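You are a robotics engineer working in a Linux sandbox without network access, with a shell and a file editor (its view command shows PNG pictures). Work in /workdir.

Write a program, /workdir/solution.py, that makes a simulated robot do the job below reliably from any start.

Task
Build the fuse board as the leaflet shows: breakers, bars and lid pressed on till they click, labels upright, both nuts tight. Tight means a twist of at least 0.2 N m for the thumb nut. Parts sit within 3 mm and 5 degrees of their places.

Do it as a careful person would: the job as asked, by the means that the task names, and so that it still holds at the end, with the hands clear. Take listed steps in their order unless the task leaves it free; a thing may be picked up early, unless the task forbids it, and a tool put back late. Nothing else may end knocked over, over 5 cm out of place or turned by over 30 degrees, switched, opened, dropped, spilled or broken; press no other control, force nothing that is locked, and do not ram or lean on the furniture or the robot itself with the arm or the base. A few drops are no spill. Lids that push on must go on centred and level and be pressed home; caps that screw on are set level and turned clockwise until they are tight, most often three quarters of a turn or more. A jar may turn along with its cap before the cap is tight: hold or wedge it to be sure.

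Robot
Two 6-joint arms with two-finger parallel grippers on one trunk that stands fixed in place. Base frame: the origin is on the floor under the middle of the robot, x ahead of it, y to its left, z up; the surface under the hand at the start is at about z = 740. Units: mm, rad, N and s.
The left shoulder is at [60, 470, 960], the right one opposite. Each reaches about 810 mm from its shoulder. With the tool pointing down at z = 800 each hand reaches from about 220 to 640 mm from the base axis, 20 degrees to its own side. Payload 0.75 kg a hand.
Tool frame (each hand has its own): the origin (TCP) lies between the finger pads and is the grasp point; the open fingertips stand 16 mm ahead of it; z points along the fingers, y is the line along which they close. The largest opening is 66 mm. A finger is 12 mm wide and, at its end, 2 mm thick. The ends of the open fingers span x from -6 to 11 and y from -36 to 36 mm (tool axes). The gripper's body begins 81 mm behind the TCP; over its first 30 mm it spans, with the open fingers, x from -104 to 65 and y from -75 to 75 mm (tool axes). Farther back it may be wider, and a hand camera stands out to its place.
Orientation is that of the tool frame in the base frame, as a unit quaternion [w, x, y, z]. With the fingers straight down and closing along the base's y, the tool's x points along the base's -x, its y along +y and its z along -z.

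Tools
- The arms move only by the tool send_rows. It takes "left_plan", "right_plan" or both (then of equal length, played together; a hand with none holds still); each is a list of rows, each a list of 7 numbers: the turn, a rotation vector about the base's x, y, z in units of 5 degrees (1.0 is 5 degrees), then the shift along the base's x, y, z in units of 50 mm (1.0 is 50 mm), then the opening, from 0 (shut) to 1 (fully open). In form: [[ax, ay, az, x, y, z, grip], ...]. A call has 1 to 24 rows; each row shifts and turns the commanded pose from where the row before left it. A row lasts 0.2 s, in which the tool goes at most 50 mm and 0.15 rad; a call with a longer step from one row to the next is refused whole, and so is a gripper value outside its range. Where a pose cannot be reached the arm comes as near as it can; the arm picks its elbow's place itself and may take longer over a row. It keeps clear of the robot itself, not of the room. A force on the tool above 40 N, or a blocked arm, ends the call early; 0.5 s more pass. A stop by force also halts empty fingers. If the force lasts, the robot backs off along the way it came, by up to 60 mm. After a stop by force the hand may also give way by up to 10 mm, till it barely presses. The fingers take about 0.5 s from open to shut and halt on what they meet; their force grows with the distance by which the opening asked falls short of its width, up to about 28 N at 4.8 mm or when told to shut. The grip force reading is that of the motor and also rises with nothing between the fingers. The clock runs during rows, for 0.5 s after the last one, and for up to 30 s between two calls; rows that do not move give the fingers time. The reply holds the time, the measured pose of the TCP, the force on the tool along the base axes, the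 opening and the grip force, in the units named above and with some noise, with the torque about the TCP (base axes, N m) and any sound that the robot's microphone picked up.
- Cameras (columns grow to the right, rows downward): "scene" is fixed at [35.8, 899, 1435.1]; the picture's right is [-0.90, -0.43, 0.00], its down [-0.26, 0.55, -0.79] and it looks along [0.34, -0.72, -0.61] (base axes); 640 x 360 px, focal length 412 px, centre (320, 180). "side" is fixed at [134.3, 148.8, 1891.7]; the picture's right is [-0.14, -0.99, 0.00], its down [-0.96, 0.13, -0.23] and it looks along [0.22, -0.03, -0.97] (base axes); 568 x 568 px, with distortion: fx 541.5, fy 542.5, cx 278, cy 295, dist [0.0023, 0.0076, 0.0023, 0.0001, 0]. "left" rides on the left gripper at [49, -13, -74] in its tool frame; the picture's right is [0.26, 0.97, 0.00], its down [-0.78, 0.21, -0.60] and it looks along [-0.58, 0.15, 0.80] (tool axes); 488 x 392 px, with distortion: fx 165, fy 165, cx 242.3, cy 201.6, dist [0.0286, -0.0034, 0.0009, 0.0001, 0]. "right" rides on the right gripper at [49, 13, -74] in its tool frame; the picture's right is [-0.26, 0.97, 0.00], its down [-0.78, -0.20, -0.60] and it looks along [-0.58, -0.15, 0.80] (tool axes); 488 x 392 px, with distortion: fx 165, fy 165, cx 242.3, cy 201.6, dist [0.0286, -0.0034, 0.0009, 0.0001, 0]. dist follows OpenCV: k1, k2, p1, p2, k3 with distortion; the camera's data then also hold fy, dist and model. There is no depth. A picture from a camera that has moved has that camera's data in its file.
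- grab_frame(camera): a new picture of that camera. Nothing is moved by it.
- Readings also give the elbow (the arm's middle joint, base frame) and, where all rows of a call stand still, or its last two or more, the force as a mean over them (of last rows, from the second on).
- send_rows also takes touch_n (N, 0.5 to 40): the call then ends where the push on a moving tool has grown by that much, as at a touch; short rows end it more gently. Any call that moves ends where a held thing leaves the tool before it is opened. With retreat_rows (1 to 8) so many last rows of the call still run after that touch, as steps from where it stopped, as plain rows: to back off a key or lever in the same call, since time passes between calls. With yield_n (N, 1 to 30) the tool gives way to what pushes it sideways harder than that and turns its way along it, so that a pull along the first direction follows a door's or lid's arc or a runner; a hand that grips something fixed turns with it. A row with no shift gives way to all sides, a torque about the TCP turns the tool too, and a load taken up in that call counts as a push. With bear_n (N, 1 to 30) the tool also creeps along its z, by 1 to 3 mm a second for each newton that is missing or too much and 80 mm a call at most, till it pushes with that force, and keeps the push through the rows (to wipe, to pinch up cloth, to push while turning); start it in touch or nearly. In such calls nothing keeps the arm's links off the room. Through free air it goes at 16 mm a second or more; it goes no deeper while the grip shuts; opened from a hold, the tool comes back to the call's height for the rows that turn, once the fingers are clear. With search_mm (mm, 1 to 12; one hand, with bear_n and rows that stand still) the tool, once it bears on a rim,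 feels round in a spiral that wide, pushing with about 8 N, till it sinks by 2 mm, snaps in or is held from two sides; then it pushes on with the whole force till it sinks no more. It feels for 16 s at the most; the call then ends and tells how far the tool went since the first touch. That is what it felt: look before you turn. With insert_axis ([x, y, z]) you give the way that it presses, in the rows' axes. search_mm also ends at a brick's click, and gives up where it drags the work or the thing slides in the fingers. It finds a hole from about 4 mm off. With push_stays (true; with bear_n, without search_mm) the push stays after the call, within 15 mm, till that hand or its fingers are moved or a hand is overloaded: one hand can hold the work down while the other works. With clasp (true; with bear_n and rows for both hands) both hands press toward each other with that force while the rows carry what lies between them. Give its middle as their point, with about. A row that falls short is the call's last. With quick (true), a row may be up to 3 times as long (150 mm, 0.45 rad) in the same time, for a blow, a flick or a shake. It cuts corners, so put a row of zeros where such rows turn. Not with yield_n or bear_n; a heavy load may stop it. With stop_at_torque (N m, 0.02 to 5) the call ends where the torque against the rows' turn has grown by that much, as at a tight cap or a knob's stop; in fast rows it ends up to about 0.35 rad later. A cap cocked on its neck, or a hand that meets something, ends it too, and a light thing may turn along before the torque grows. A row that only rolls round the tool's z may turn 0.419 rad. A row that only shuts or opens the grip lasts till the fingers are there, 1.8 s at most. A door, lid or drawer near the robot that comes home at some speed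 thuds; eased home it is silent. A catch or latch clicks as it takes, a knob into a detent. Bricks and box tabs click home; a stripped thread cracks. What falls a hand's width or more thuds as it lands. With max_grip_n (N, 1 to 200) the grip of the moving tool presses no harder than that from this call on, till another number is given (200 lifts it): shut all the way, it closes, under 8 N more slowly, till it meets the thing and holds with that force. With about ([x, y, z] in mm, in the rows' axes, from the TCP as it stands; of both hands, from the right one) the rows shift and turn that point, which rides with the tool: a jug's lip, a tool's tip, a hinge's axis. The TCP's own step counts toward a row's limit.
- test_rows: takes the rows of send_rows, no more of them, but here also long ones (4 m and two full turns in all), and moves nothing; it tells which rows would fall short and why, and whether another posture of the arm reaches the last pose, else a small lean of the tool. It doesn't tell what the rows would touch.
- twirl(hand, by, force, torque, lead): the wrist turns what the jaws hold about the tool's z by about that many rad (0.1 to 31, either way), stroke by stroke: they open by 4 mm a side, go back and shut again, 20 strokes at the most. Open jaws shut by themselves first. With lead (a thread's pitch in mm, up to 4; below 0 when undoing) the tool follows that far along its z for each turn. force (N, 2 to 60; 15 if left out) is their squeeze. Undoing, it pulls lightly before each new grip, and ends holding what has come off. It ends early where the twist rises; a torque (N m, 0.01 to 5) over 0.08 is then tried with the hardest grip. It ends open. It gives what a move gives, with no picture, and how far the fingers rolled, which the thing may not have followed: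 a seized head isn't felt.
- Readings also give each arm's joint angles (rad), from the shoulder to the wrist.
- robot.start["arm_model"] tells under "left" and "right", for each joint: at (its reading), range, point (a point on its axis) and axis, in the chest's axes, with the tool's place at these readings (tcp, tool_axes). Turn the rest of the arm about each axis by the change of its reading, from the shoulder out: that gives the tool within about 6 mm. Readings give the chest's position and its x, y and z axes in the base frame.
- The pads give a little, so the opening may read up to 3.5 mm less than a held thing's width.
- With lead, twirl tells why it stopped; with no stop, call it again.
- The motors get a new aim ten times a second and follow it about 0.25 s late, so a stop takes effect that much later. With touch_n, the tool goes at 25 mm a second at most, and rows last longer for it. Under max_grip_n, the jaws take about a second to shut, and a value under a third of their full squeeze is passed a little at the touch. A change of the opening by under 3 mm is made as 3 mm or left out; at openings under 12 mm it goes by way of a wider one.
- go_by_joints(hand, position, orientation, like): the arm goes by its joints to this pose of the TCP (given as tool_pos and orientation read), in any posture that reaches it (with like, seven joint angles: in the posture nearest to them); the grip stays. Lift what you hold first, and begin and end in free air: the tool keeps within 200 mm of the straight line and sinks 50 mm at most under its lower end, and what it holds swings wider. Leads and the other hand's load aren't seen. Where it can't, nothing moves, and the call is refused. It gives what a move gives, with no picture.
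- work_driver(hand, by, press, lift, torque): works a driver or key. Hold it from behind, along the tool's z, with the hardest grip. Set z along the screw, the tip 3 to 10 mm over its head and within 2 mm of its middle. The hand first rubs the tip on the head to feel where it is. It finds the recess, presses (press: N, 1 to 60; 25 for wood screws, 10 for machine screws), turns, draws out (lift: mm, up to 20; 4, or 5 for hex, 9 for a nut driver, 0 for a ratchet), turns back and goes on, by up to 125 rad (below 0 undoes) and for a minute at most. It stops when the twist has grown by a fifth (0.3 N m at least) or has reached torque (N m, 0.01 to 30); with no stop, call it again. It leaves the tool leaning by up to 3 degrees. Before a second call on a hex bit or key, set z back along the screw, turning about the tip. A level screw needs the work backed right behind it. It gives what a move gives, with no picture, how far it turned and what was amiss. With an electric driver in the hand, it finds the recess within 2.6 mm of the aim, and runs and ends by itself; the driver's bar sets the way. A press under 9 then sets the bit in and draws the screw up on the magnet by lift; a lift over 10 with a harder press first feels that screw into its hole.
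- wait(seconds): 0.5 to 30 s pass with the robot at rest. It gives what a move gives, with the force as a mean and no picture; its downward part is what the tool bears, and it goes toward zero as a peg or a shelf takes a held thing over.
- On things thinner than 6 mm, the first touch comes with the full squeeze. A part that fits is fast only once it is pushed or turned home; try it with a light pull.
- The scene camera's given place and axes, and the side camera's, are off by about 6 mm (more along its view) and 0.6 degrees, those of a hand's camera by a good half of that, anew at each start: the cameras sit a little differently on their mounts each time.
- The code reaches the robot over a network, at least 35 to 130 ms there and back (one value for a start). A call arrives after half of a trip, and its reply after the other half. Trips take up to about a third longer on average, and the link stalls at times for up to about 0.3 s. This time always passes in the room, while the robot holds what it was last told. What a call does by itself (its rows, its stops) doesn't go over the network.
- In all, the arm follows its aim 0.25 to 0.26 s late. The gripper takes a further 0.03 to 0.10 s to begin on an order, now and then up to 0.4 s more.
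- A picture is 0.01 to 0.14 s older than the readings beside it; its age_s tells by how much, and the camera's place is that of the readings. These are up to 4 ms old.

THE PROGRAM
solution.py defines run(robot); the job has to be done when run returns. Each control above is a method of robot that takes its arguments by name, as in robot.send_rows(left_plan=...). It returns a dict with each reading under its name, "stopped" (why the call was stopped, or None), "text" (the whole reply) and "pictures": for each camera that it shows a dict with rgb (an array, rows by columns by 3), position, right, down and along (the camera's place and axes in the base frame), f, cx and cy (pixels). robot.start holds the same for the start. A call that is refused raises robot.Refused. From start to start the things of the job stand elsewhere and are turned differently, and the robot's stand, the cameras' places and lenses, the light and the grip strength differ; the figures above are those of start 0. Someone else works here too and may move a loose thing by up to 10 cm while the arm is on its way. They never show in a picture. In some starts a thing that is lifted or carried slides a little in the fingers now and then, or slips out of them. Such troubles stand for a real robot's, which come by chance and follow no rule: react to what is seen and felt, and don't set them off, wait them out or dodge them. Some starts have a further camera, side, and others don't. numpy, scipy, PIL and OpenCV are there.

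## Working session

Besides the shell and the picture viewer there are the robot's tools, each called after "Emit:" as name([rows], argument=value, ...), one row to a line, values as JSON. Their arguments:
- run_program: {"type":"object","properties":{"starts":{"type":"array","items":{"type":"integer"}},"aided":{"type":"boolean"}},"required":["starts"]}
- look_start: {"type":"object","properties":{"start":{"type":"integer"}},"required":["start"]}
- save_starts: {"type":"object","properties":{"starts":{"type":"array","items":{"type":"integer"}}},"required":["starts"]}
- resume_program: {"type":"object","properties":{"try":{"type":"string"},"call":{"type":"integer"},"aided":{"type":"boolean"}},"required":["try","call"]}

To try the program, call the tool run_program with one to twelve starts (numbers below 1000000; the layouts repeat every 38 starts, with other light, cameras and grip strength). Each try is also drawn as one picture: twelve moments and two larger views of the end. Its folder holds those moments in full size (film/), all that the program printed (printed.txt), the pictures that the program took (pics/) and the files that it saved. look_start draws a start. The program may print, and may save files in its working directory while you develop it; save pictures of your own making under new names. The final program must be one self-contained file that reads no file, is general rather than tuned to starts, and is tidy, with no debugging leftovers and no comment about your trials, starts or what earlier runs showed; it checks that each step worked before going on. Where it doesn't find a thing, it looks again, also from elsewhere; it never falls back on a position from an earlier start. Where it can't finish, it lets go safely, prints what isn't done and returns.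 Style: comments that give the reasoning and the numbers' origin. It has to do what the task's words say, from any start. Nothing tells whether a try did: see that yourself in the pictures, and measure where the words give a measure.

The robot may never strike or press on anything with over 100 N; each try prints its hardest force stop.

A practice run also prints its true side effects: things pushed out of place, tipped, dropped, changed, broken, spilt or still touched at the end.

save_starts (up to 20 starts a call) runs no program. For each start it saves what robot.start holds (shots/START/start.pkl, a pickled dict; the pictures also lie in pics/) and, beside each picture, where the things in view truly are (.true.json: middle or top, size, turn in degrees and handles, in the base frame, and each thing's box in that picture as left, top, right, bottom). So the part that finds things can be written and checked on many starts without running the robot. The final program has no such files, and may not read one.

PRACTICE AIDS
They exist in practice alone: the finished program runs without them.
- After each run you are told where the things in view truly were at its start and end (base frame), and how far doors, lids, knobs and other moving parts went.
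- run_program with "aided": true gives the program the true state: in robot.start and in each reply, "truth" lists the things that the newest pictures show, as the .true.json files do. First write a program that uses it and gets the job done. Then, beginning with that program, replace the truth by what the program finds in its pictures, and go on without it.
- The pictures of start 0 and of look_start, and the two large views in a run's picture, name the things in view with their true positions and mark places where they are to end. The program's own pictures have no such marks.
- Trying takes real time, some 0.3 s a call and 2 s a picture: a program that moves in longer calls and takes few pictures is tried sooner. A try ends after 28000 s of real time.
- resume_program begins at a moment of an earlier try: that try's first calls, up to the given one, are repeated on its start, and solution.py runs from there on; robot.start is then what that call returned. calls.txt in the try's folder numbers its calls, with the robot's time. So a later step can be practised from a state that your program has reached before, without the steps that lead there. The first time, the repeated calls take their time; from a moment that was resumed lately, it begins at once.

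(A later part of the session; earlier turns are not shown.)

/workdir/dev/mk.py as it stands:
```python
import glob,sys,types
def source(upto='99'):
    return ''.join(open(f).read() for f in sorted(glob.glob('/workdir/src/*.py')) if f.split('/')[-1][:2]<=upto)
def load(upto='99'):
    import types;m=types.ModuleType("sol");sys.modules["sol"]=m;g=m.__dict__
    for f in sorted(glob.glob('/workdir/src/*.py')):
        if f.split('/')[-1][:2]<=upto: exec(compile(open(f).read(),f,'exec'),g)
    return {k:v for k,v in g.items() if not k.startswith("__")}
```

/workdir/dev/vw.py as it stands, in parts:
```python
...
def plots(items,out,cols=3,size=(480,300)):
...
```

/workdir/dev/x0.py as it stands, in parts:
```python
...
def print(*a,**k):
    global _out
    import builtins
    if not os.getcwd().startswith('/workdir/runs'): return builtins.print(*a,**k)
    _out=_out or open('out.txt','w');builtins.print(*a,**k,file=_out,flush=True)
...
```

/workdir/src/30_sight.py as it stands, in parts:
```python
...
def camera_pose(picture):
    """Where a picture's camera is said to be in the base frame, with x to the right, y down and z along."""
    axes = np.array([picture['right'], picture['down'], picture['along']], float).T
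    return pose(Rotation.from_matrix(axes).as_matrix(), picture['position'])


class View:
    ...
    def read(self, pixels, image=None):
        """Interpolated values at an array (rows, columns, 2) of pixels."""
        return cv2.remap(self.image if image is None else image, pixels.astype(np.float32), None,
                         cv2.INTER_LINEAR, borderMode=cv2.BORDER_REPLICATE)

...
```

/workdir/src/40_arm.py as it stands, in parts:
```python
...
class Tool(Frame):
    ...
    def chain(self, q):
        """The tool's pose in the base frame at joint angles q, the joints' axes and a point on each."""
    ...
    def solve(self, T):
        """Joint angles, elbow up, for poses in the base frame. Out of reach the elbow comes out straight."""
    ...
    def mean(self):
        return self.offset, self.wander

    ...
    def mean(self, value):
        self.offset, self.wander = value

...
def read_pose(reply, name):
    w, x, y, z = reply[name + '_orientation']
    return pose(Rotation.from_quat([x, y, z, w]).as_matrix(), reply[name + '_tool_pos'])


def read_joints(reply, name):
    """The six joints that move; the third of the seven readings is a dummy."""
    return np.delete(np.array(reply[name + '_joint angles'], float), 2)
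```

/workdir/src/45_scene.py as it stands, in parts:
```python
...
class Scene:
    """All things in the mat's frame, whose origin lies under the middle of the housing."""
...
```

```bash
cd /workdir; cat dev/vw.py; python - <<'EOF'
import pickle,sys,numpy as np
sys.path[:0]=['/workdir/dev']
import mk;globals().update(mk.load())
np.set_printoptions(precision=2,suppress=True,linewidth=200)
for r in ('011_start0','011_start1','011_start3','011_start5'):
    L=pickle.load(open(f'/workdir/runs/{r}/log.pkl','rb'));S=Scene()
    for name in('left','right'):
        M=[];D=[]
        for i,(n,f,kw,rep,x) in enumerate(L):
            if f=='grab_frame' and kw['camera']==name:
                C=camera_pose(x['pic']);T=read_pose(rep,name);h=S.hands[name]
                M.append(gap(h.drawn_mount,inv(T)@C));D.append(np.r_[gap(h.tool.chain(read_joints(rep,name))[0],T),gap(read_pose(L[i-1][3],name),T)])
        M,D=np.array(M),np.array(D);M[:,3:]/=DEG;D[:,3:6]/=DEG;D[:,9:]/=DEG
        print(r,name,'mount',M.mean(0),M.std(0),'\n   fk',D.mean(0)[:6],D.std(0)[:6],'creep',D.mean(0)[6:9],D.std(0)[6:9])
print(L[30][3]); print({k:v for k,v in x['pic'].items() if k!='rgb'} if 'pic' in x else '')
EOF
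```

```text
import pickle,cv2,numpy as np
def pics(run):
    L=pickle.load(open(f'/workdir/runs/{run}/log.pkl','rb'))
    return [(c,r) for k,c,r in L if k=='pic']
def sheet(ims,out,cols=4,scale=1,labels=None):
    ims=[cv2.resize(np.ascontiguousarray(i),None,fx=scale,fy=scale,interpolation=cv2.INTER_CUBIC) for i in ims]
    H=max(i.shape[0] for i in ims);W=max(i.shape[1] for i in ims)
    S=np.zeros((H*((len(ims)+cols-1)//cols),W*cols,3),np.uint8)
    for k,i in enumerate(ims):
        if labels is not None: cv2.putText(i,str(labels[k]),(5,22),0,.7,(255,255,0),2)
        S[k//cols*H:k//cols*H+i.shape[0],k%cols*W:k%cols*W+i.shape[1]]=i
    cv2.imwrite('/workdir/v/'+out+'.png',S[:,:,::-1])
def zoom(im,x0,y0,x1,y1,s=4,gamma=1,grid=20):
    a=im[y0:y1,x0:x1].astype(np.float32)/255
    a=(cv2.resize(a**gamma,None,fx=s,fy=s,interpolation=cv2.INTER_CUBIC).clip(0,1)*255).astype(np.uint8).copy()
    if grid:
        for x in range(-(-x0//grid)*grid,x1,grid):
            cv2.putText(a,str(x),(int((x-x0+.5)*s)-12,12),0,.4,(255,255,0),1)
            for y in range(-(-y0//grid)*grid,y1,grid): cv2.circle(a,(int((x-x0+.5)*s),int((y-y0+.5)*s)),1,(255,0,255),-1)
        for y in range(-(-y0//grid)*grid,y1,grid): cv2.putText(a,str(y),(0,int((y-y0+.5)*s)+4),0,.4,(255,255,0),1)
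    return a
def plots(items,out,cols=3,size=(480,300)):
    "items: (title,[(x,y),...],line)"
    ims=[];C=[(200,0,0),(0,130,0),(0,0,220),(200,120,0),(150,0,150),(0,140,140)]
    for it in items:
        title,series=it[:2];line=len(it)<3 or it[2]
        W,H=size;im=np.full((H,W,3),255,np.uint8)
        xs=np.concatenate([np.ravel(s[0]) for s in series]);ys=np.concatenate([np.ravel(s[1]) for s in series])
        x0,x1,y0,y1=xs.min(),xs.max()+1e-9,ys.min(),ys.max()+1e-9
        f=lambda x,y:(int(50+(x-x0)/(x1-x0)*(W-60)),int(H-20-(y-y0)/(y1-y0)*(H-42)))
        for k in range(5):
            x=x0+(x1-x0)*k/4;y=y0+(y1-y0)*k/4
            cv2.line(im,f(x,y0),f(x,y1),(225,)*3);cv2.line(im,f(x0,y),f(x1,y),(225,)*3)
            cv2.putText(im,'%.4g'%x,(f(x,y0)[0]-28,H-4),0,.38,(0,0,0));cv2.putText(im,'%.4g'%y,(0,f(x0,y)[1]+4),0,.38,(0,0,0))
        for s,c in zip(series,C*5):
            p=[f(a,b) for a,b in zip(*s)]
            for a in p: cv2.circle(im,a,2,c,-1)
            if line: cv2.polylines(im,[np.array(p)],False,c,1,cv2.LINE_AA)
        cv2.putText(im,title,(60,14),0,.5,(0,0,0));ims.append(im)
    sheet(ims,out,cols)Traceback (most recent call last):
  File "<stdin>", line 11, in <module>
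  File "/workdir/src/40_arm.py", line 110, in read_pose
    w, x, y, z = reply[name + '_orientation']
                 ~~~~~^^^^^^^^^^^^^^^^^^^^^^^
KeyError: 'left_orientation'
```

```bash
cd /workdir; cat > /tmp/a1.py <<'EOF'
import pickle,sys,numpy as np
sys.path[:0]=['/workdir/dev']
import mk;globals().update(mk.load())
np.set_printoptions(precision=2,suppress=True,linewidth=200)
for r in ('011_start0','011_start1','011_start3','011_start5'):
    L=pickle.load(open(f'/workdir/runs/{r}/log.pkl','rb'));S=Scene()
    for name in('left','right'):
        M=[];D=[]
        for i,(n,f,kw,rep,x) in enumerate(L):
            if f=='grab_frame' and kw['camera']==name and L[i-1][1]!='grab_frame':
                rep=L[i-1][3];C=camera_pose(x['pic']);T=read_pose(rep,name);h=S.hands[name];q=read_joints(rep,name)
                M.append(gap(h.drawn_mount,inv(T)@C));D.append(np.r_[gap(h.tool.chain(q)[0],T),1e3*(h.tool.solve(C@inv(h.drawn_mount))-q)])
        M,D=np.array(M),np.array(D);M[:,3:]/=DEG;D[:,3:6]/=DEG
        print(r,name,'mount',M.mean(0),M.std(0),'\n   fk',D.mean(0)[:6],D.std(0)[:6],'\n   dq',D.mean(0)[6:],D.std(0)[6:])
print(L[30][3]); print([(l[3],{k:v for k,v in l[4]['pic'].items() if k!='rgb'}) for l in L if 'pic' in l[4]][0])
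EOF
python /tmp/a1.py
```

```text
011_start0 left mount [-0.3   0.41 -0.17  0.01 -0.01  0.01] [0.53 0.46 0.25 0.07 0.07 0.03] 
   fk [-0.21  0.21  0.18  0.01 -0.01  0.05] [0.29 0.35 0.36 0.08 0.07 0.06] 
   dq [-0.96 -4.47  6.49  0.87 -2.44 -0.66] [0.87 1.62 3.56 1.24 1.97 1.05]
011_start0 right mount [ 0.41 -0.24  0.46  0.   -0.01 -0.01] [0.72 0.35 0.19 0.07 0.05 0.04] 
   fk [-0.22 -0.21  0.11 -0.01  0.   -0.07] [0.3  0.34 0.43 0.06 0.1  0.07] 
   dq [ 1.18 -3.45  6.96 -0.39 -3.01  1.83] [0.65 2.06 3.02 0.89 2.43 0.87]
011_start1 left mount [ 0.09  0.26 -0.25  0.01 -0.03 -0.02] [0.41 0.45 0.19 0.06 0.05 0.04] 
   fk [-0.24  0.25  0.2   0.01  0.    0.04] [0.29 0.33 0.43 0.08 0.06 0.07] 
   dq [ 1.26 -2.88  3.47 -1.21 -0.71  2.7 ] [0.76 1.53 2.52 1.58 1.85 1.47]
011_start1 right mount [-0.45 -0.2   0.15  0.01 -0.01 -0.05] [0.45 0.54 0.27 0.06 0.06 0.04] 
   fk [-0.23 -0.19  0.24 -0.04  0.   -0.04] [0.26 0.25 0.37 0.06 0.06 0.07] 
   dq [-0.77 -3.69  7.31 -0.04 -3.43 -1.65] [0.65 1.63 2.73 1.03 2.   1.55]
011_start3 left mount [ 0.21  0.1  -0.04  0.    0.02 -0.06] [0.44 0.36 0.3  0.07 0.07 0.05] 
   fk [-0.21  0.2   0.33  0.02 -0.01  0.05] [0.31 0.3  0.4  0.07 0.07 0.07] 
   dq [ 0.49 -0.37 -1.14  0.79  0.37  1.64] [0.79 1.71 3.32 1.47 1.84 1.8 ]
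011_start3 right mount [-0.25 -0.25  0.41  0.01 -0.01 -0.06] [0.52 0.64 0.28 0.06 0.08 0.05] 
   fk [-0.32 -0.09  0.19  0.02  0.02 -0.01] [0.3  0.33 0.37 0.07 0.07 0.07] 
   dq [-0.8   2.14 -3.97 -1.73  1.9   0.69] [1.01 2.55 5.08 1.41 2.58 2.66]
011_start5 left mount [-0.24  0.3  -0.2  -0.03  0.03 -0.03] [0.36 0.38 0.17 0.07 0.08 0.05] 
   fk [-0.33  0.18  0.14  0.01  0.02  0.04] [0.24 0.31 0.43 0.08 0.07 0.07] 
   dq [-0.78 -3.69  5.78  1.46 -1.94 -0.31] [0.82 1.33 2.42 1.67 1.54 1.82]
011_start5 right mount [-0.09 -0.46  0.47  0.02 -0.05  0.01] [0.42 0.58 0.27 0.08 0.1  0.04] 
   fk [-0.25 -0.21  0.21 -0.02  0.01 -0.04] [0.28 0.31 0.45 0.07 0.06 0.07] 
   dq [ 1.45 -2.75  5.24 -1.49 -1.48  2.42] [0.66 1.68 2.52 1.31 1.44 1.1 ]
{'stopped': None, 'taken': ''}
({'stopped': None, 'taken': ''}, {'position': array([ 512.9, -293.4, 1014.9]), 'right': array([0.3 , 0.95, 0.04]), 'down': array([ 0.84, -0.28,  0.47]), 'along': array([ 0.46, -0.11, -0.88]), 'f': 165.0, 'cx': 242.3, 'cy': 201.6, 'fy': 165.0, 'dist': array([ 0.03, -0.  ,  0.  ,  0.  ,  0.  ]), 'model': 'radial', 'age_s': 0.085})
```

```bash
cd /workdir; cat > dev/ex0.py <<'EOF'
import pickle,sys,numpy as np,glob
sys.path[:0]=['/workdir/dev']
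import mk,vw;globals().update(mk.load())
np.set_printoptions(precision=1,suppress=True,linewidth=200)
S=Scene()
def moves(runs):
    out=[]
    for r in runs:
        L=pickle.load(open(f'{r}/log.pkl','rb'));prev={}
        for i,(n,f,kw,rep,x) in enumerate(L):
            if 'aims' not in x or rep['stopped']: continue
            t=S.hands[x['arm']].tool;nm=x['arm']
            q=t.solve(read_pose(rep,nm));nxt=L[i+1] if i+1<len(L) else None
            out.append(dict(run=r.split('/')[-1],n=n,arm=nm,q=q,qj=x['q'],q0=x['q0'],a0=x['a0'],aims=x['aims'],way=x['way'],bias=x['bias'],held=x['held'],by=x.get('by'),wanted=x.get('wanted'),step=x['step'],
                 F=np.array(rep[nm+'_contact_force']),pic=nxt and nxt[1]=='grab_frame' and nxt[2]['camera']==nm and camera_pose(nxt[4]['pic']),T=read_pose(rep,nm)))
    return out
class R: start={'left_joint angles':np.zeros(7),'right_joint angles':np.zeros(7),'left_opening':0,'right_opening':0,'text':''}
EOF
cat > /tmp/a2.py <<'EOF'
from ex0 import *
M=moves(sorted(glob.glob('/workdir/runs/011*')))
A={n:Arm(R,S,n) for n in S.hands}
print(len(M))
items=[]
for j in range(6):
    ser=[]
    for run in sorted({m['run'] for m in M}):
        mm=[m for m in M if m['run']==run and m['arm']=='left' and m['by']=='travel' and m['step'] and abs(m['way'][j])>.99]
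        e=np.array([1e3*(m['aims'][-1]-m['q']-A['left'].sag(m['q']))[j] for m in mm]);w=np.array([m['way'][j] for m in mm])
        print(j,run,'n',(w>0).sum(),(w<0).sum(),'up %.1f±%.1f down %.1f±%.1f'%(e[w>0].mean(),e[w>0].std(),e[w<0].mean(),e[w<0].std()))
# short lines
for j in (0,1,2):
    ser=[]
    for run in sorted({m['run'] for m in M}):
        mm=[m for m in M if m['run']==run and m['arm']=='left' and m['by']=='line' and m['step']]
        e=np.array([1e3*(m['aims'][-1]-m['q']-A['left'].sag(m['q']))[j] for m in mm]);d=np.array([1e3*(m['q']-m['q0'])[j] for m in mm])
        ser.append((np.clip(d,-100,100),np.clip(e,-40,40)))
    items.append(('joint %d lead vs moved'%j,ser,False))
vw.plots(items,'a',2,(740,480))
EOF
PYTHONPATH=dev python /tmp/a2.py
```

```text
Traceback (most recent call last):
  File "/tmp/a2.py", line 1, in <module>
    from ex0 import *
  File "/workdir/dev/ex0.py", line 3, in <module>
    import mk,vw;globals().update(mk.load())
    ^^^^^^^^^^^^
  File "/workdir/dev/vw.py", line 1, in <module>
    import pickle,cv2,numpy as np
ModuleNotFoundError: No module named 'cv2'
```

View /workdir/v/a.png

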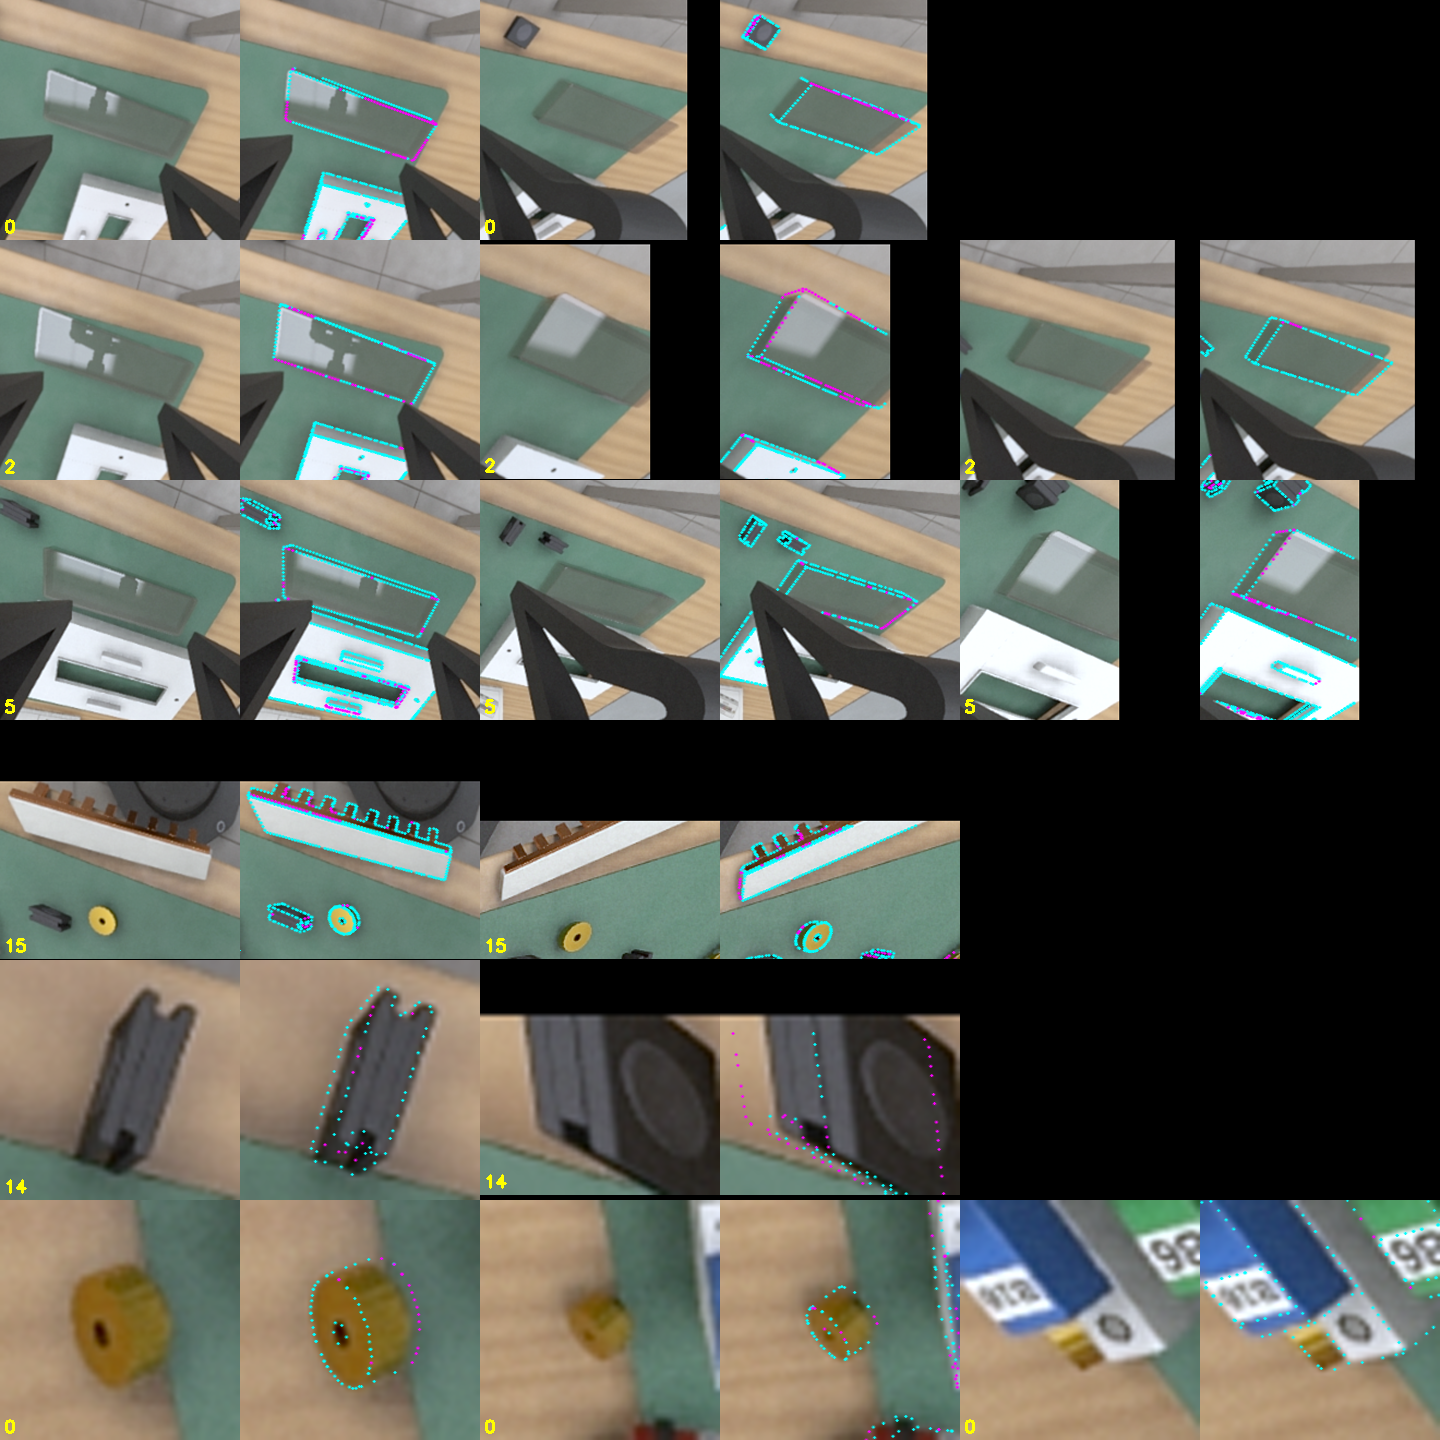

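```bash
cd /workdir; echo $PYTHONPATH | cut -c1-200; cat > /usr/local/bin/py 2>/dev/null <<'EOF' || true
EOF
cat > /workdir/py <<'EOF'
#!/bin/bash
PYTHONPATH=$PYTHONPATH:/workdir/dev:/workdir OMP_NUM_THREADS=1 exec timeout ${T:-560} python "$@"
EOF
rm -f /usr/local/bin/py 2>/dev/null; chmod +x py; ./py /tmp/a2.py
```

```text
1586
0 011_start0 n 10 4 up 1.5±1.8 down -4.0±1.3
0 011_start1 n 10 41 up 2.5±2.6 down -1.3±3.2
0 011_start3 n 11 32 up 2.5±1.7 down -1.2±3.8
0 011_start5 n 22 22 up 1.6±3.0 down -3.2±2.7
1 011_start0 n 18 4 up 39.9±31.0 down -15.9±11.9
1 011_start1 n 56 15 up 25.1±5.1 down -15.8±3.2
1 011_start3 n 46 16 up 34.7±29.2 down -15.5±10.0
1 011_start5 n 41 14 up 20.7±7.6 down -15.2±4.9
2 011_start0 n 19 3 up 4.8±9.3 down -7.5±11.0
2 011_start1 n 61 8 up 0.3±9.2 down -11.3±5.0
2 011_start3 n 54 8 up 3.2±19.8 down -2.9±6.9
2 011_start5 n 44 10 up 2.9±8.9 down -7.3±12.1
3 011_start0 n 12 8 up 7.0±12.6 down -9.7±18.8
3 011_start1 n 32 37 up 3.1±3.5 down -0.9±3.5
3 011_start3 n 29 31 up 19.9±93.3 down -3.0±10.0
3 011_start5 n 25 28 up 1.0±3.8 down -1.3±6.8
4 011_start0 n 3 19 up 3.0±7.5 down -18.5±24.9
4 011_start1 n 12 60 up 3.1±4.1 down -2.4±6.3
4 011_start3 n 12 51 up -11.7±41.0 down -11.4±24.0
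4 011_start5 n 13 42 up 2.7±4.2 down -2.0±6.8
5 011_start0 n 7 11 up 11.1±20.8 down -13.3±15.5
5 011_start1 n 40 30 up 2.4±5.2 down -5.2±5.1
5 011_start3 n 32 28 up 6.5±14.5 down -24.0±93.3
5 011_start5 n 27 25 up 3.4±8.2 down -4.7±5.2bash: /usr/local/bin/py: No such file or directory
```

View /workdir/v/a.png

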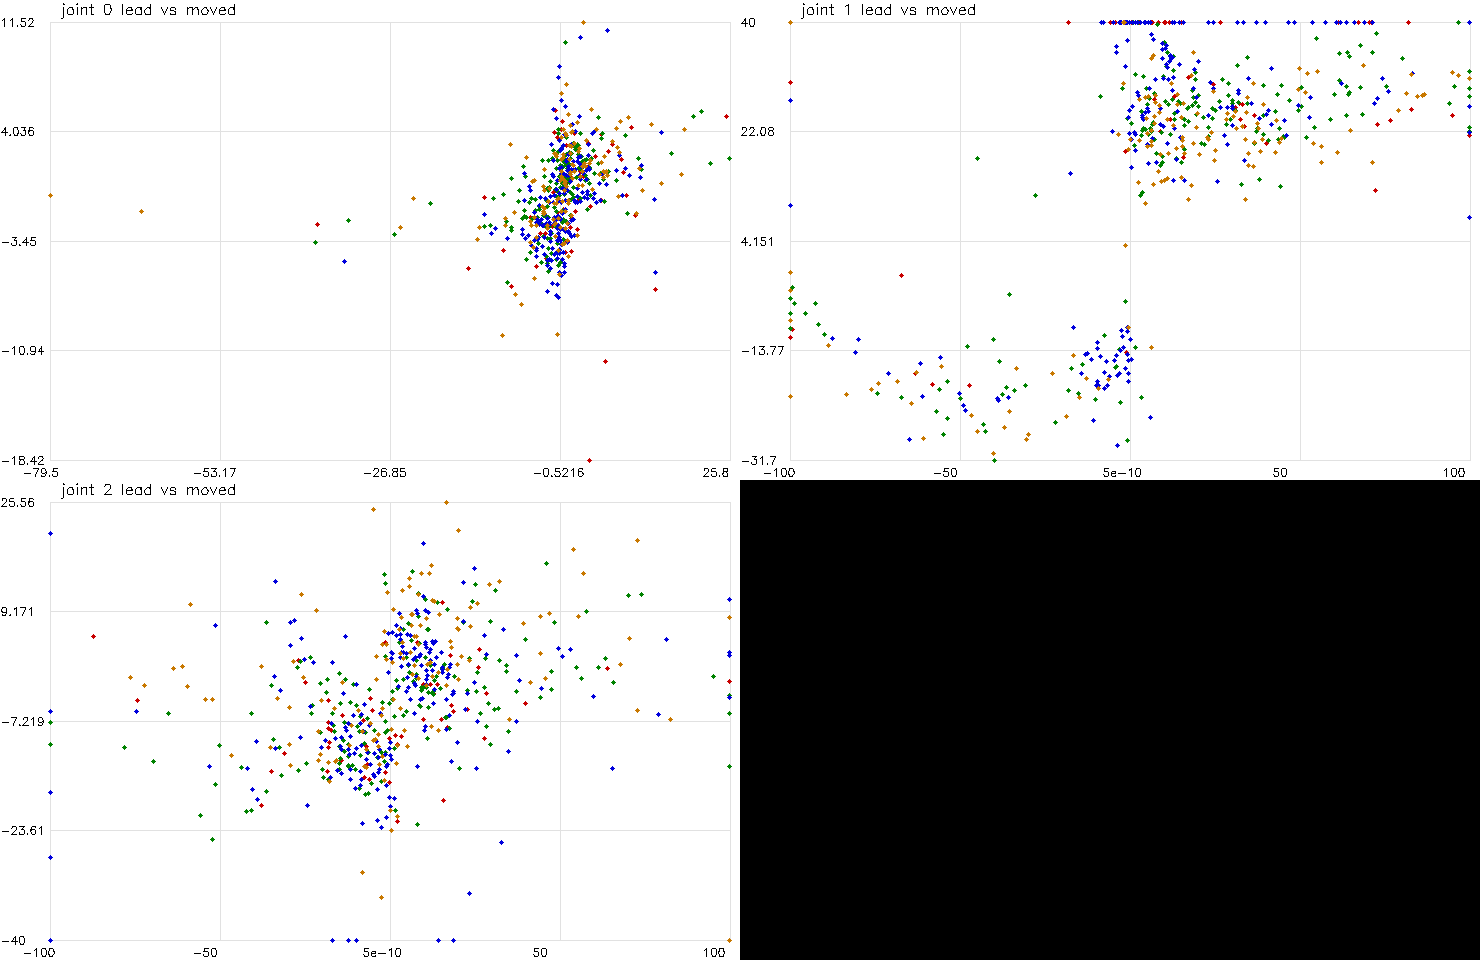

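```bash
cd /workdir; cat > /tmp/a3.py <<'EOF'
from ex0 import *
import re
M=moves(sorted(glob.glob('/workdir/runs/011*[15]')))
A={n:Arm(R,S,n) for n in S.hands}
def cart(m,dq):
    t=S.hands[m['arm']].tool;return gap(t.chain(m['q'])[0],t.chain(m['q']+dq)[0])[:3]
def down(m):
    t=S.hands[m['arm']].tool;return t.chain(m['wanted'])[0][2,3]-t.chain(m['q0'])[0][2,3]
F=[]
for k,m in enumerate(M):
    if m['by'] and m['step']:
        m['err']=-cart(m,m['wanted']-m['q']);m['dz']=down(m)
        nx=M[k+1] if k+1<len(M) else None
        m['rows']=len(m['aims'])
        F.append(m)
# contact-free: travel, upward lines, and lines that are followed by a picture or by pick's second line
txt={r:open(f'/workdir/runs/{r}/out.txt').read() for r in {m['run'] for m in M}}
def kind(m):
    if m['by']=='travel': return 'travel'
    if m['by']!='line': return None
    if m['dz']>2: return 'up'
    if m['held'] is None: return 'pickdown'
    if m['pic'] is not False and m['pic'] is not None: return 'insert1'
    if -8<m['dz']: return 'insert2'
for m in F: m['kind']=kind(m)
for k in('travel','up','pickdown','insert1','insert2'):
    for arm in('left','right'):
        e=np.array([m['err'] for m in F if m['kind']==k and m['arm']==arm])
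        print(k,arm,len(e),'median',np.median(e,0),'mad',1.48*np.median(abs(e-np.median(e,0)),0))
G=[m for m in F if m['kind']]
def feats(m):
    t=S.hands[m['arm']].tool;T,axes,points=t.chain(m['q'])
    lever=lambda j,p:np.cross(p-points[j],-Z)@axes[j]/100
    return T,lever,points
from scipy.optimize import least_squares
for j in range(6):
    rows=[];y=[];keys=sorted({(m['run'],m['arm']) for m in G})
    use=[m for m in G if abs(m['way'][j])>.99 and abs(m['q'][j]-m['q0'][j])>.004]
    for m in use:
        T,lever,p=feats(m);w=m['way'][j];last=np.diff(np.vstack([m['a0'],m['aims']])[:,j]);last=last[-3:-1].mean() if len(last)>2 else last[0]
        base=[lever(j,p[2]),lever(j,p[3]),lever(j,T[:3,3])] if j==1 else [lever(j,p[3]),lever(j,T[:3,3])] if j==2 else [lever(j,T[:3,3])] if j in(3,4) else []
        rows.append([w,w*min(abs(last)/.03,1),*base,*[w*abs(b) for b in base[-1:]],*[(m['run'],m['arm'])==k for k in keys]]);y.append(1e3*(m['aims'][-1]-m['q'])[j])
    Xm,y=np.array(rows,float),np.array(y);r=least_squares(lambda c:Xm@c-y,np.zeros(Xm.shape[1]),loss='soft_l1',f_scale=2)
    res=y-Xm@r.x
    print(j,len(y),r.x,'mad %.1f'%(1.48*np.median(abs(res))),'ac',np.round([np.corrcoef(res[k:].clip(-10,10),res[:-k].clip(-10,10))[0,1] for k in(1,2,4,8,16)],2).tolist())
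EOF
./py /tmp/a3.py
```

```text
travel left 127 median [-0.4  0.4  0.3] mad [1.2 1.  2.1]
travel right 78 median [-0.3  0.  -0. ] mad [1.5 1.1 2.1]
up left 65 median [-1.   0.6 -4.3] mad [0.9 1.1 3.4]
up right 25 median [-0.5 -0.8 -5. ] mad [0.5 0.9 1.9]
pickdown left 106 median [-0.2 -0.   0.9] mad [0.8 1.1 1.3]
pickdown right 55 median [-0.2 -0.1  1.1] mad [1.4 0.7 1.2]
insert1 left 30 median [ 0.3  0.1 -0.7] mad [1.1 0.7 1.5]
insert1 right 8 median [-0.3 -0.4 -1.4] mad [1.5 0.6 1.6]
insert2 left 37 median [-0.1  0.1 -0.9] mad [0.8 1.  1.8]
insert2 right 10 median [-0.4 -0.1 -2.4] mad [1.5 0.6 2.8]
0 261 [ 1.7  1.2  0.2  1.1 -0.4 -0.5] mad 2.1 ac [-0.04, -0.11, 0.03, -0.04, 0.06]
1 503 [11.5  0.3 -3.8 -0.6 -2.1  1.7 -1.1 -3.6 -3.6 -9.8] mad 4.3 ac [0.33, 0.2, 0.08, 0.08, 0.07]
2 462 [ 6.5  1.3 -2.1 -0.4 -0.2 -2.   5.   2.3  1.8] mad 6.8 ac [0.3, 0.09, 0.07, 0.01, 0.14]
3 450 [ 0.5  2.2 -3.8  1.4  1.2  1.8 -0.1 -4. ] mad 4.1 ac [0.3, 0.12, 0.15, 0.07, 0.08]
4 506 [ 3.7  0.6 -0.5 -0.7 -0.2 -4.1 -0.6  3.9] mad 5.7 ac [0.27, 0.06, 0.02, -0.02, 0.04]
5 491 [ 2.5  1.6 -0.3  1.4  0.7  5.5] mad 6.1 ac [0.26, 0.2, 0.11, 0.04, -0.02]
```

```bash
cd /workdir; wc -l src/*.py dev/h.py dev/mock.py; cat src/10_base.py src/40_arm.py
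```

```text
    84 src/10_base.py
   116 src/20_shape.py
   120 src/25_parts.py
   282 src/30_sight.py
   130 src/35_belief.py
   116 src/40_arm.py
   142 src/45_scene.py
   273 src/47_find.py
    59 src/48_room.py
   176 src/50_motion.py
   191 src/60_plan.py
   458 src/70_job.py
   127 dev/h.py
    71 dev/mock.py
  2345 total
import collections
import contextlib
import functools
import itertools
import re

import cv2
import numpy as np
from scipy.spatial import ConvexHull
from scipy.spatial.transform import Rotation

X, Y, Z = np.eye(3)
DEG = np.pi / 180
norm = np.linalg.norm
dice = np.random.default_rng(0)


# ---------------------------------------------------------------- poses

def rot(vector):
    """Matrix of a rotation vector, or matrices of several."""
    vector = np.asarray(vector, float)
    return cv2.Rodrigues(vector)[0] if vector.ndim == 1 else Rotation.from_rotvec(vector).as_matrix()


def turn_of(R):
    """Rotation vector of a matrix, or of the matrix in a pose."""
    return Rotation.from_matrix(R[..., :3, :3]).as_rotvec()


def pose(R=np.eye(3), p=(0, 0, 0)):
    """A pose as a 4 x 4 matrix. This and the functions below also take stacks of poses."""
    T = np.zeros(np.broadcast_shapes(np.shape(R)[:-2], np.shape(p)[:-1]) + (4, 4))
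    T[..., :3, :3], T[..., :3, 3], T[..., 3, 3] = R, p, 1
    return T


def inv(T):
    R = T[..., :3, :3].swapaxes(-1, -2)
    return pose(R, -(R @ T[..., :3, 3:])[..., 0])


def place(T, points):
    """Points carried by a pose."""
    shift = T[:3, 3] if T.ndim == 2 else T[:, None, :3, 3] if np.ndim(points) > 1 else T[:, :3, 3]
    return points @ T[..., :3, :3].swapaxes(-1, -2) + shift


def nudged(T, step):
    """A pose shifted by step[:3] and turned about its own origin by step[3:], in the outer frame's axes."""
    return pose(rot(step[..., 3:]) @ T[..., :3, :3], T[..., :3, 3] + step[..., :3])


def shifted(T, shift):
    return pose(T[..., :3, :3], T[..., :3, 3] + shift)


def gap(A, B):
    """The step that nudges A into B."""
    return np.r_[B[:3, 3] - A[:3, 3], turn_of(B[:3, :3] @ A[:3, :3].T)]


def unit(v):
    return v / np.maximum(norm(v, axis=-1, keepdims=True), 1e-9)


def dot(a, b):
    return np.einsum('...i,...i', a, b)


def spreads(shift, degrees):
    """Six standard deviations of a pose, from one or three in mm and one or three in degrees."""
    return np.r_[np.broadcast_to(shift, 3), np.broadcast_to(degrees, 3) * DEG]


def climb(score, starts, spread, rounds, keep=12, brood=40, settle=lambda poses: poses):
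    """Random search for the poses that score best: the leaders breed in ever smaller steps. Best first."""
    poses, marks = starts, score(starts)
    for k in range(rounds):
        leaders = np.argsort(-marks)[:keep]
        parents = np.repeat(poses[leaders], brood, 0)
        young = settle(nudged(parents, dice.normal(size=(len(parents), 6)) * spread * 0.65 ** k))
        poses, marks = np.vstack([poses[leaders], young]), np.r_[marks[leaders], score(young)]
    return poses[np.argsort(-marks)]
# ---------------------------------------------------------------- the arms

# Links (mm) as robot.start["arm_model"] gives them: the elbow is 300 along and 60 off the upper arm.
SHOULDER, ELBOW, FOREARM, HAND = np.array([60, 470, 960.]), np.array([60, 0, 300.]), 300, 199.7
TOOL_AXES = np.array([[0, 0, 1.], [0, 1, 0], [-1, 0, 0]])
# The joints' ranges less a margin. The elbow is straight at 0.2 rad and the wrist at 0, where neither steers.
LOWEST = np.array([-1.2, -1.6, 0.42, -2.2, 0.22, -2.95])
HIGHEST = np.array([1.9, 1.19, 2.75, 2.2, 2.1, 2.95])
OPEN = 66
# The middle of what the pads hold, in the tool's frame: near the fingertips, which meet first.
PADS, FINGERTIP = np.array([2, 0, 10.]), np.array([2.6, 0, 15.75])
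# Beyond its lasting offset, a joint lies about this far (rad) off its reading: an encoder's step.
WANDER = 0.0015


def spin(axis, angle):
    """Matrices of turns about x, y or z (0, 1, 2)."""
    R = np.zeros(np.shape(angle) + (3, 3))
    a, b = (axis + 1) % 3, (axis + 2) % 3
    R[..., axis, axis] = 1
    R[..., a, a] = R[..., b, b] = np.cos(angle)
    R[..., b, a] = np.sin(angle)
    R[..., a, b] = -R[..., b, a]
    return R


class Tool(Frame):
    """The true pose of a hand. Each joint lies off its reading by a lasting offset and by a smaller part, its
    wander, which changes as the arm moves; the pictures correct both."""

    def __init__(self, side, base):
        self.side, self.parent = side, base
        self.shoulder = SHOULDER * (1, -side, 1)
        self.q, self.offset, self.wander = np.zeros((3, 6))
        self.known = None, None

    def chain(self, q):
        """The tool's pose in the base frame at joint angles q, the joints' axes and a point on each."""
        s, q = self.side, np.moveaxis(q, -1, 0)
        swivel = spin(2, s * q[0])
        upper = swivel @ spin(1, q[1])
        fore = upper @ spin(1, q[2] - np.pi / 2)
        rolled = fore @ spin(0, s * q[3])
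        hand = rolled @ spin(1, q[4])
        elbow = self.shoulder + upper @ ELBOW
        wrist = elbow + fore[..., 0] * FOREARM
        T = pose(hand @ spin(0, s * q[5]) @ TOOL_AXES, wrist + hand[..., 0] * HAND)
        axes = s * swivel[..., 2], swivel[..., 1], swivel[..., 1], s * fore[..., 0], rolled[..., 1], s * hand[..., 0]
        return T, axes, (self.shoulder, self.shoulder, elbow, wrist, wrist, wrist)

    def solve(self, T):
        """Joint angles, elbow up, for poses in the base frame. Out of reach the elbow comes out straight."""
        s, upper = self.side, norm(ELBOW)
        wrist = T[..., :3, 3] - HAND * T[..., :3, 2] - self.shoulder
        far, yaw = norm(wrist, axis=-1), np.arctan2(wrist[..., 1], wrist[..., 0])
        rise = np.arcsin(wrist[..., 2] / far)
        near_angle = np.arccos(np.clip((upper ** 2 + far ** 2 - FOREARM ** 2) / (2 * upper * far), -1, 1))
        far_angle = np.arccos(np.clip((FOREARM ** 2 + far ** 2 - upper ** 2) / (2 * FOREARM * far), -1, 1))
        lean, pitch = np.pi / 2 - rise - near_angle - np.arctan2(ELBOW[0], ELBOW[2]), far_angle - rise
        M = (spin(2, yaw) @ spin(1, pitch)).swapaxes(-1, -2) @ T[..., :3, :3] @ TOOL_AXES.T
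        return np.stack([s * yaw, lean, pitch + np.pi / 2 - lean, s * np.arctan2(M[..., 1, 0], -M[..., 2, 0]),
                         np.arccos(np.clip(M[..., 0, 0], -1, 1)), s * np.arctan2(M[..., 0, 1], M[..., 0, 2])], -1)

    @property
    def local(self):
        q = self.q + self.offset + self.wander
        if self.known[0] != q.tobytes():
            self.known = q.tobytes(), self.chain(q)
        return self.known[1][0]

    def correct(self, step):
        self.offset, self.wander = self.offset + step[:6], self.wander + step[6:]

    @property
    def mean(self):
        return self.offset, self.wander

    @mean.setter
    def mean(self, value):
        self.offset, self.wander = value

    def twists(self):
        _, axes, points = self.chain(self.q + self.offset + self.wander)
        axes = np.array(axes) @ self.parent.T[:3, :3].T
        return np.tile(np.c_[np.cross(place(self.parent.T, np.array(points)), axes), axes].T, 2)

    def at(self, q):
        """Where the hand truly is when its joints read q."""
        return self.parent.T @ self.chain(q + self.offset + self.wander)[0]

    def joints(self, T):
        """What the joints must read for the hand to be truly at T."""
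        return self.solve(inv(self.parent.T) @ T) - self.offset - self.wander

    def margin(self, q):
        """How far, in rad, readings q are from the nearest limit; below zero they are beyond it."""
        true = q + self.offset + self.wander
        return np.minimum(np.minimum(q, true) - LOWEST, HIGHEST - q).min(-1)

    def slack(self, T, rise=0):
        """The margin at many poses and straight above them, where it may be a little less."""
        wrists = T[:, :3, 3] - HAND * T[:, :3, 2] - place(self.parent.T, self.shoulder)
        slack, near = np.full(len(T), -1.0), np.flatnonzero(norm(wrists, axis=1) < norm(ELBOW) + FOREARM + 10)
        low, high = self.joints(T[near]), self.joints(shifted(T[near], Z * rise))
        slack[near] = np.minimum(self.margin(low), self.margin(high) + 0.05) - (np.abs(high - low).max(1) > 1.2)
        return slack


def read_pose(reply, name):
    w, x, y, z = reply[name + '_orientation']
    return pose(Rotation.from_quat([x, y, z, w]).as_matrix(), reply[name + '_tool_pos'])


def read_joints(reply, name):
    """The six joints that move; the third of the seven readings is a dummy."""
    return np.delete(np.array(reply[name + '_joint angles'], float), 2)
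```

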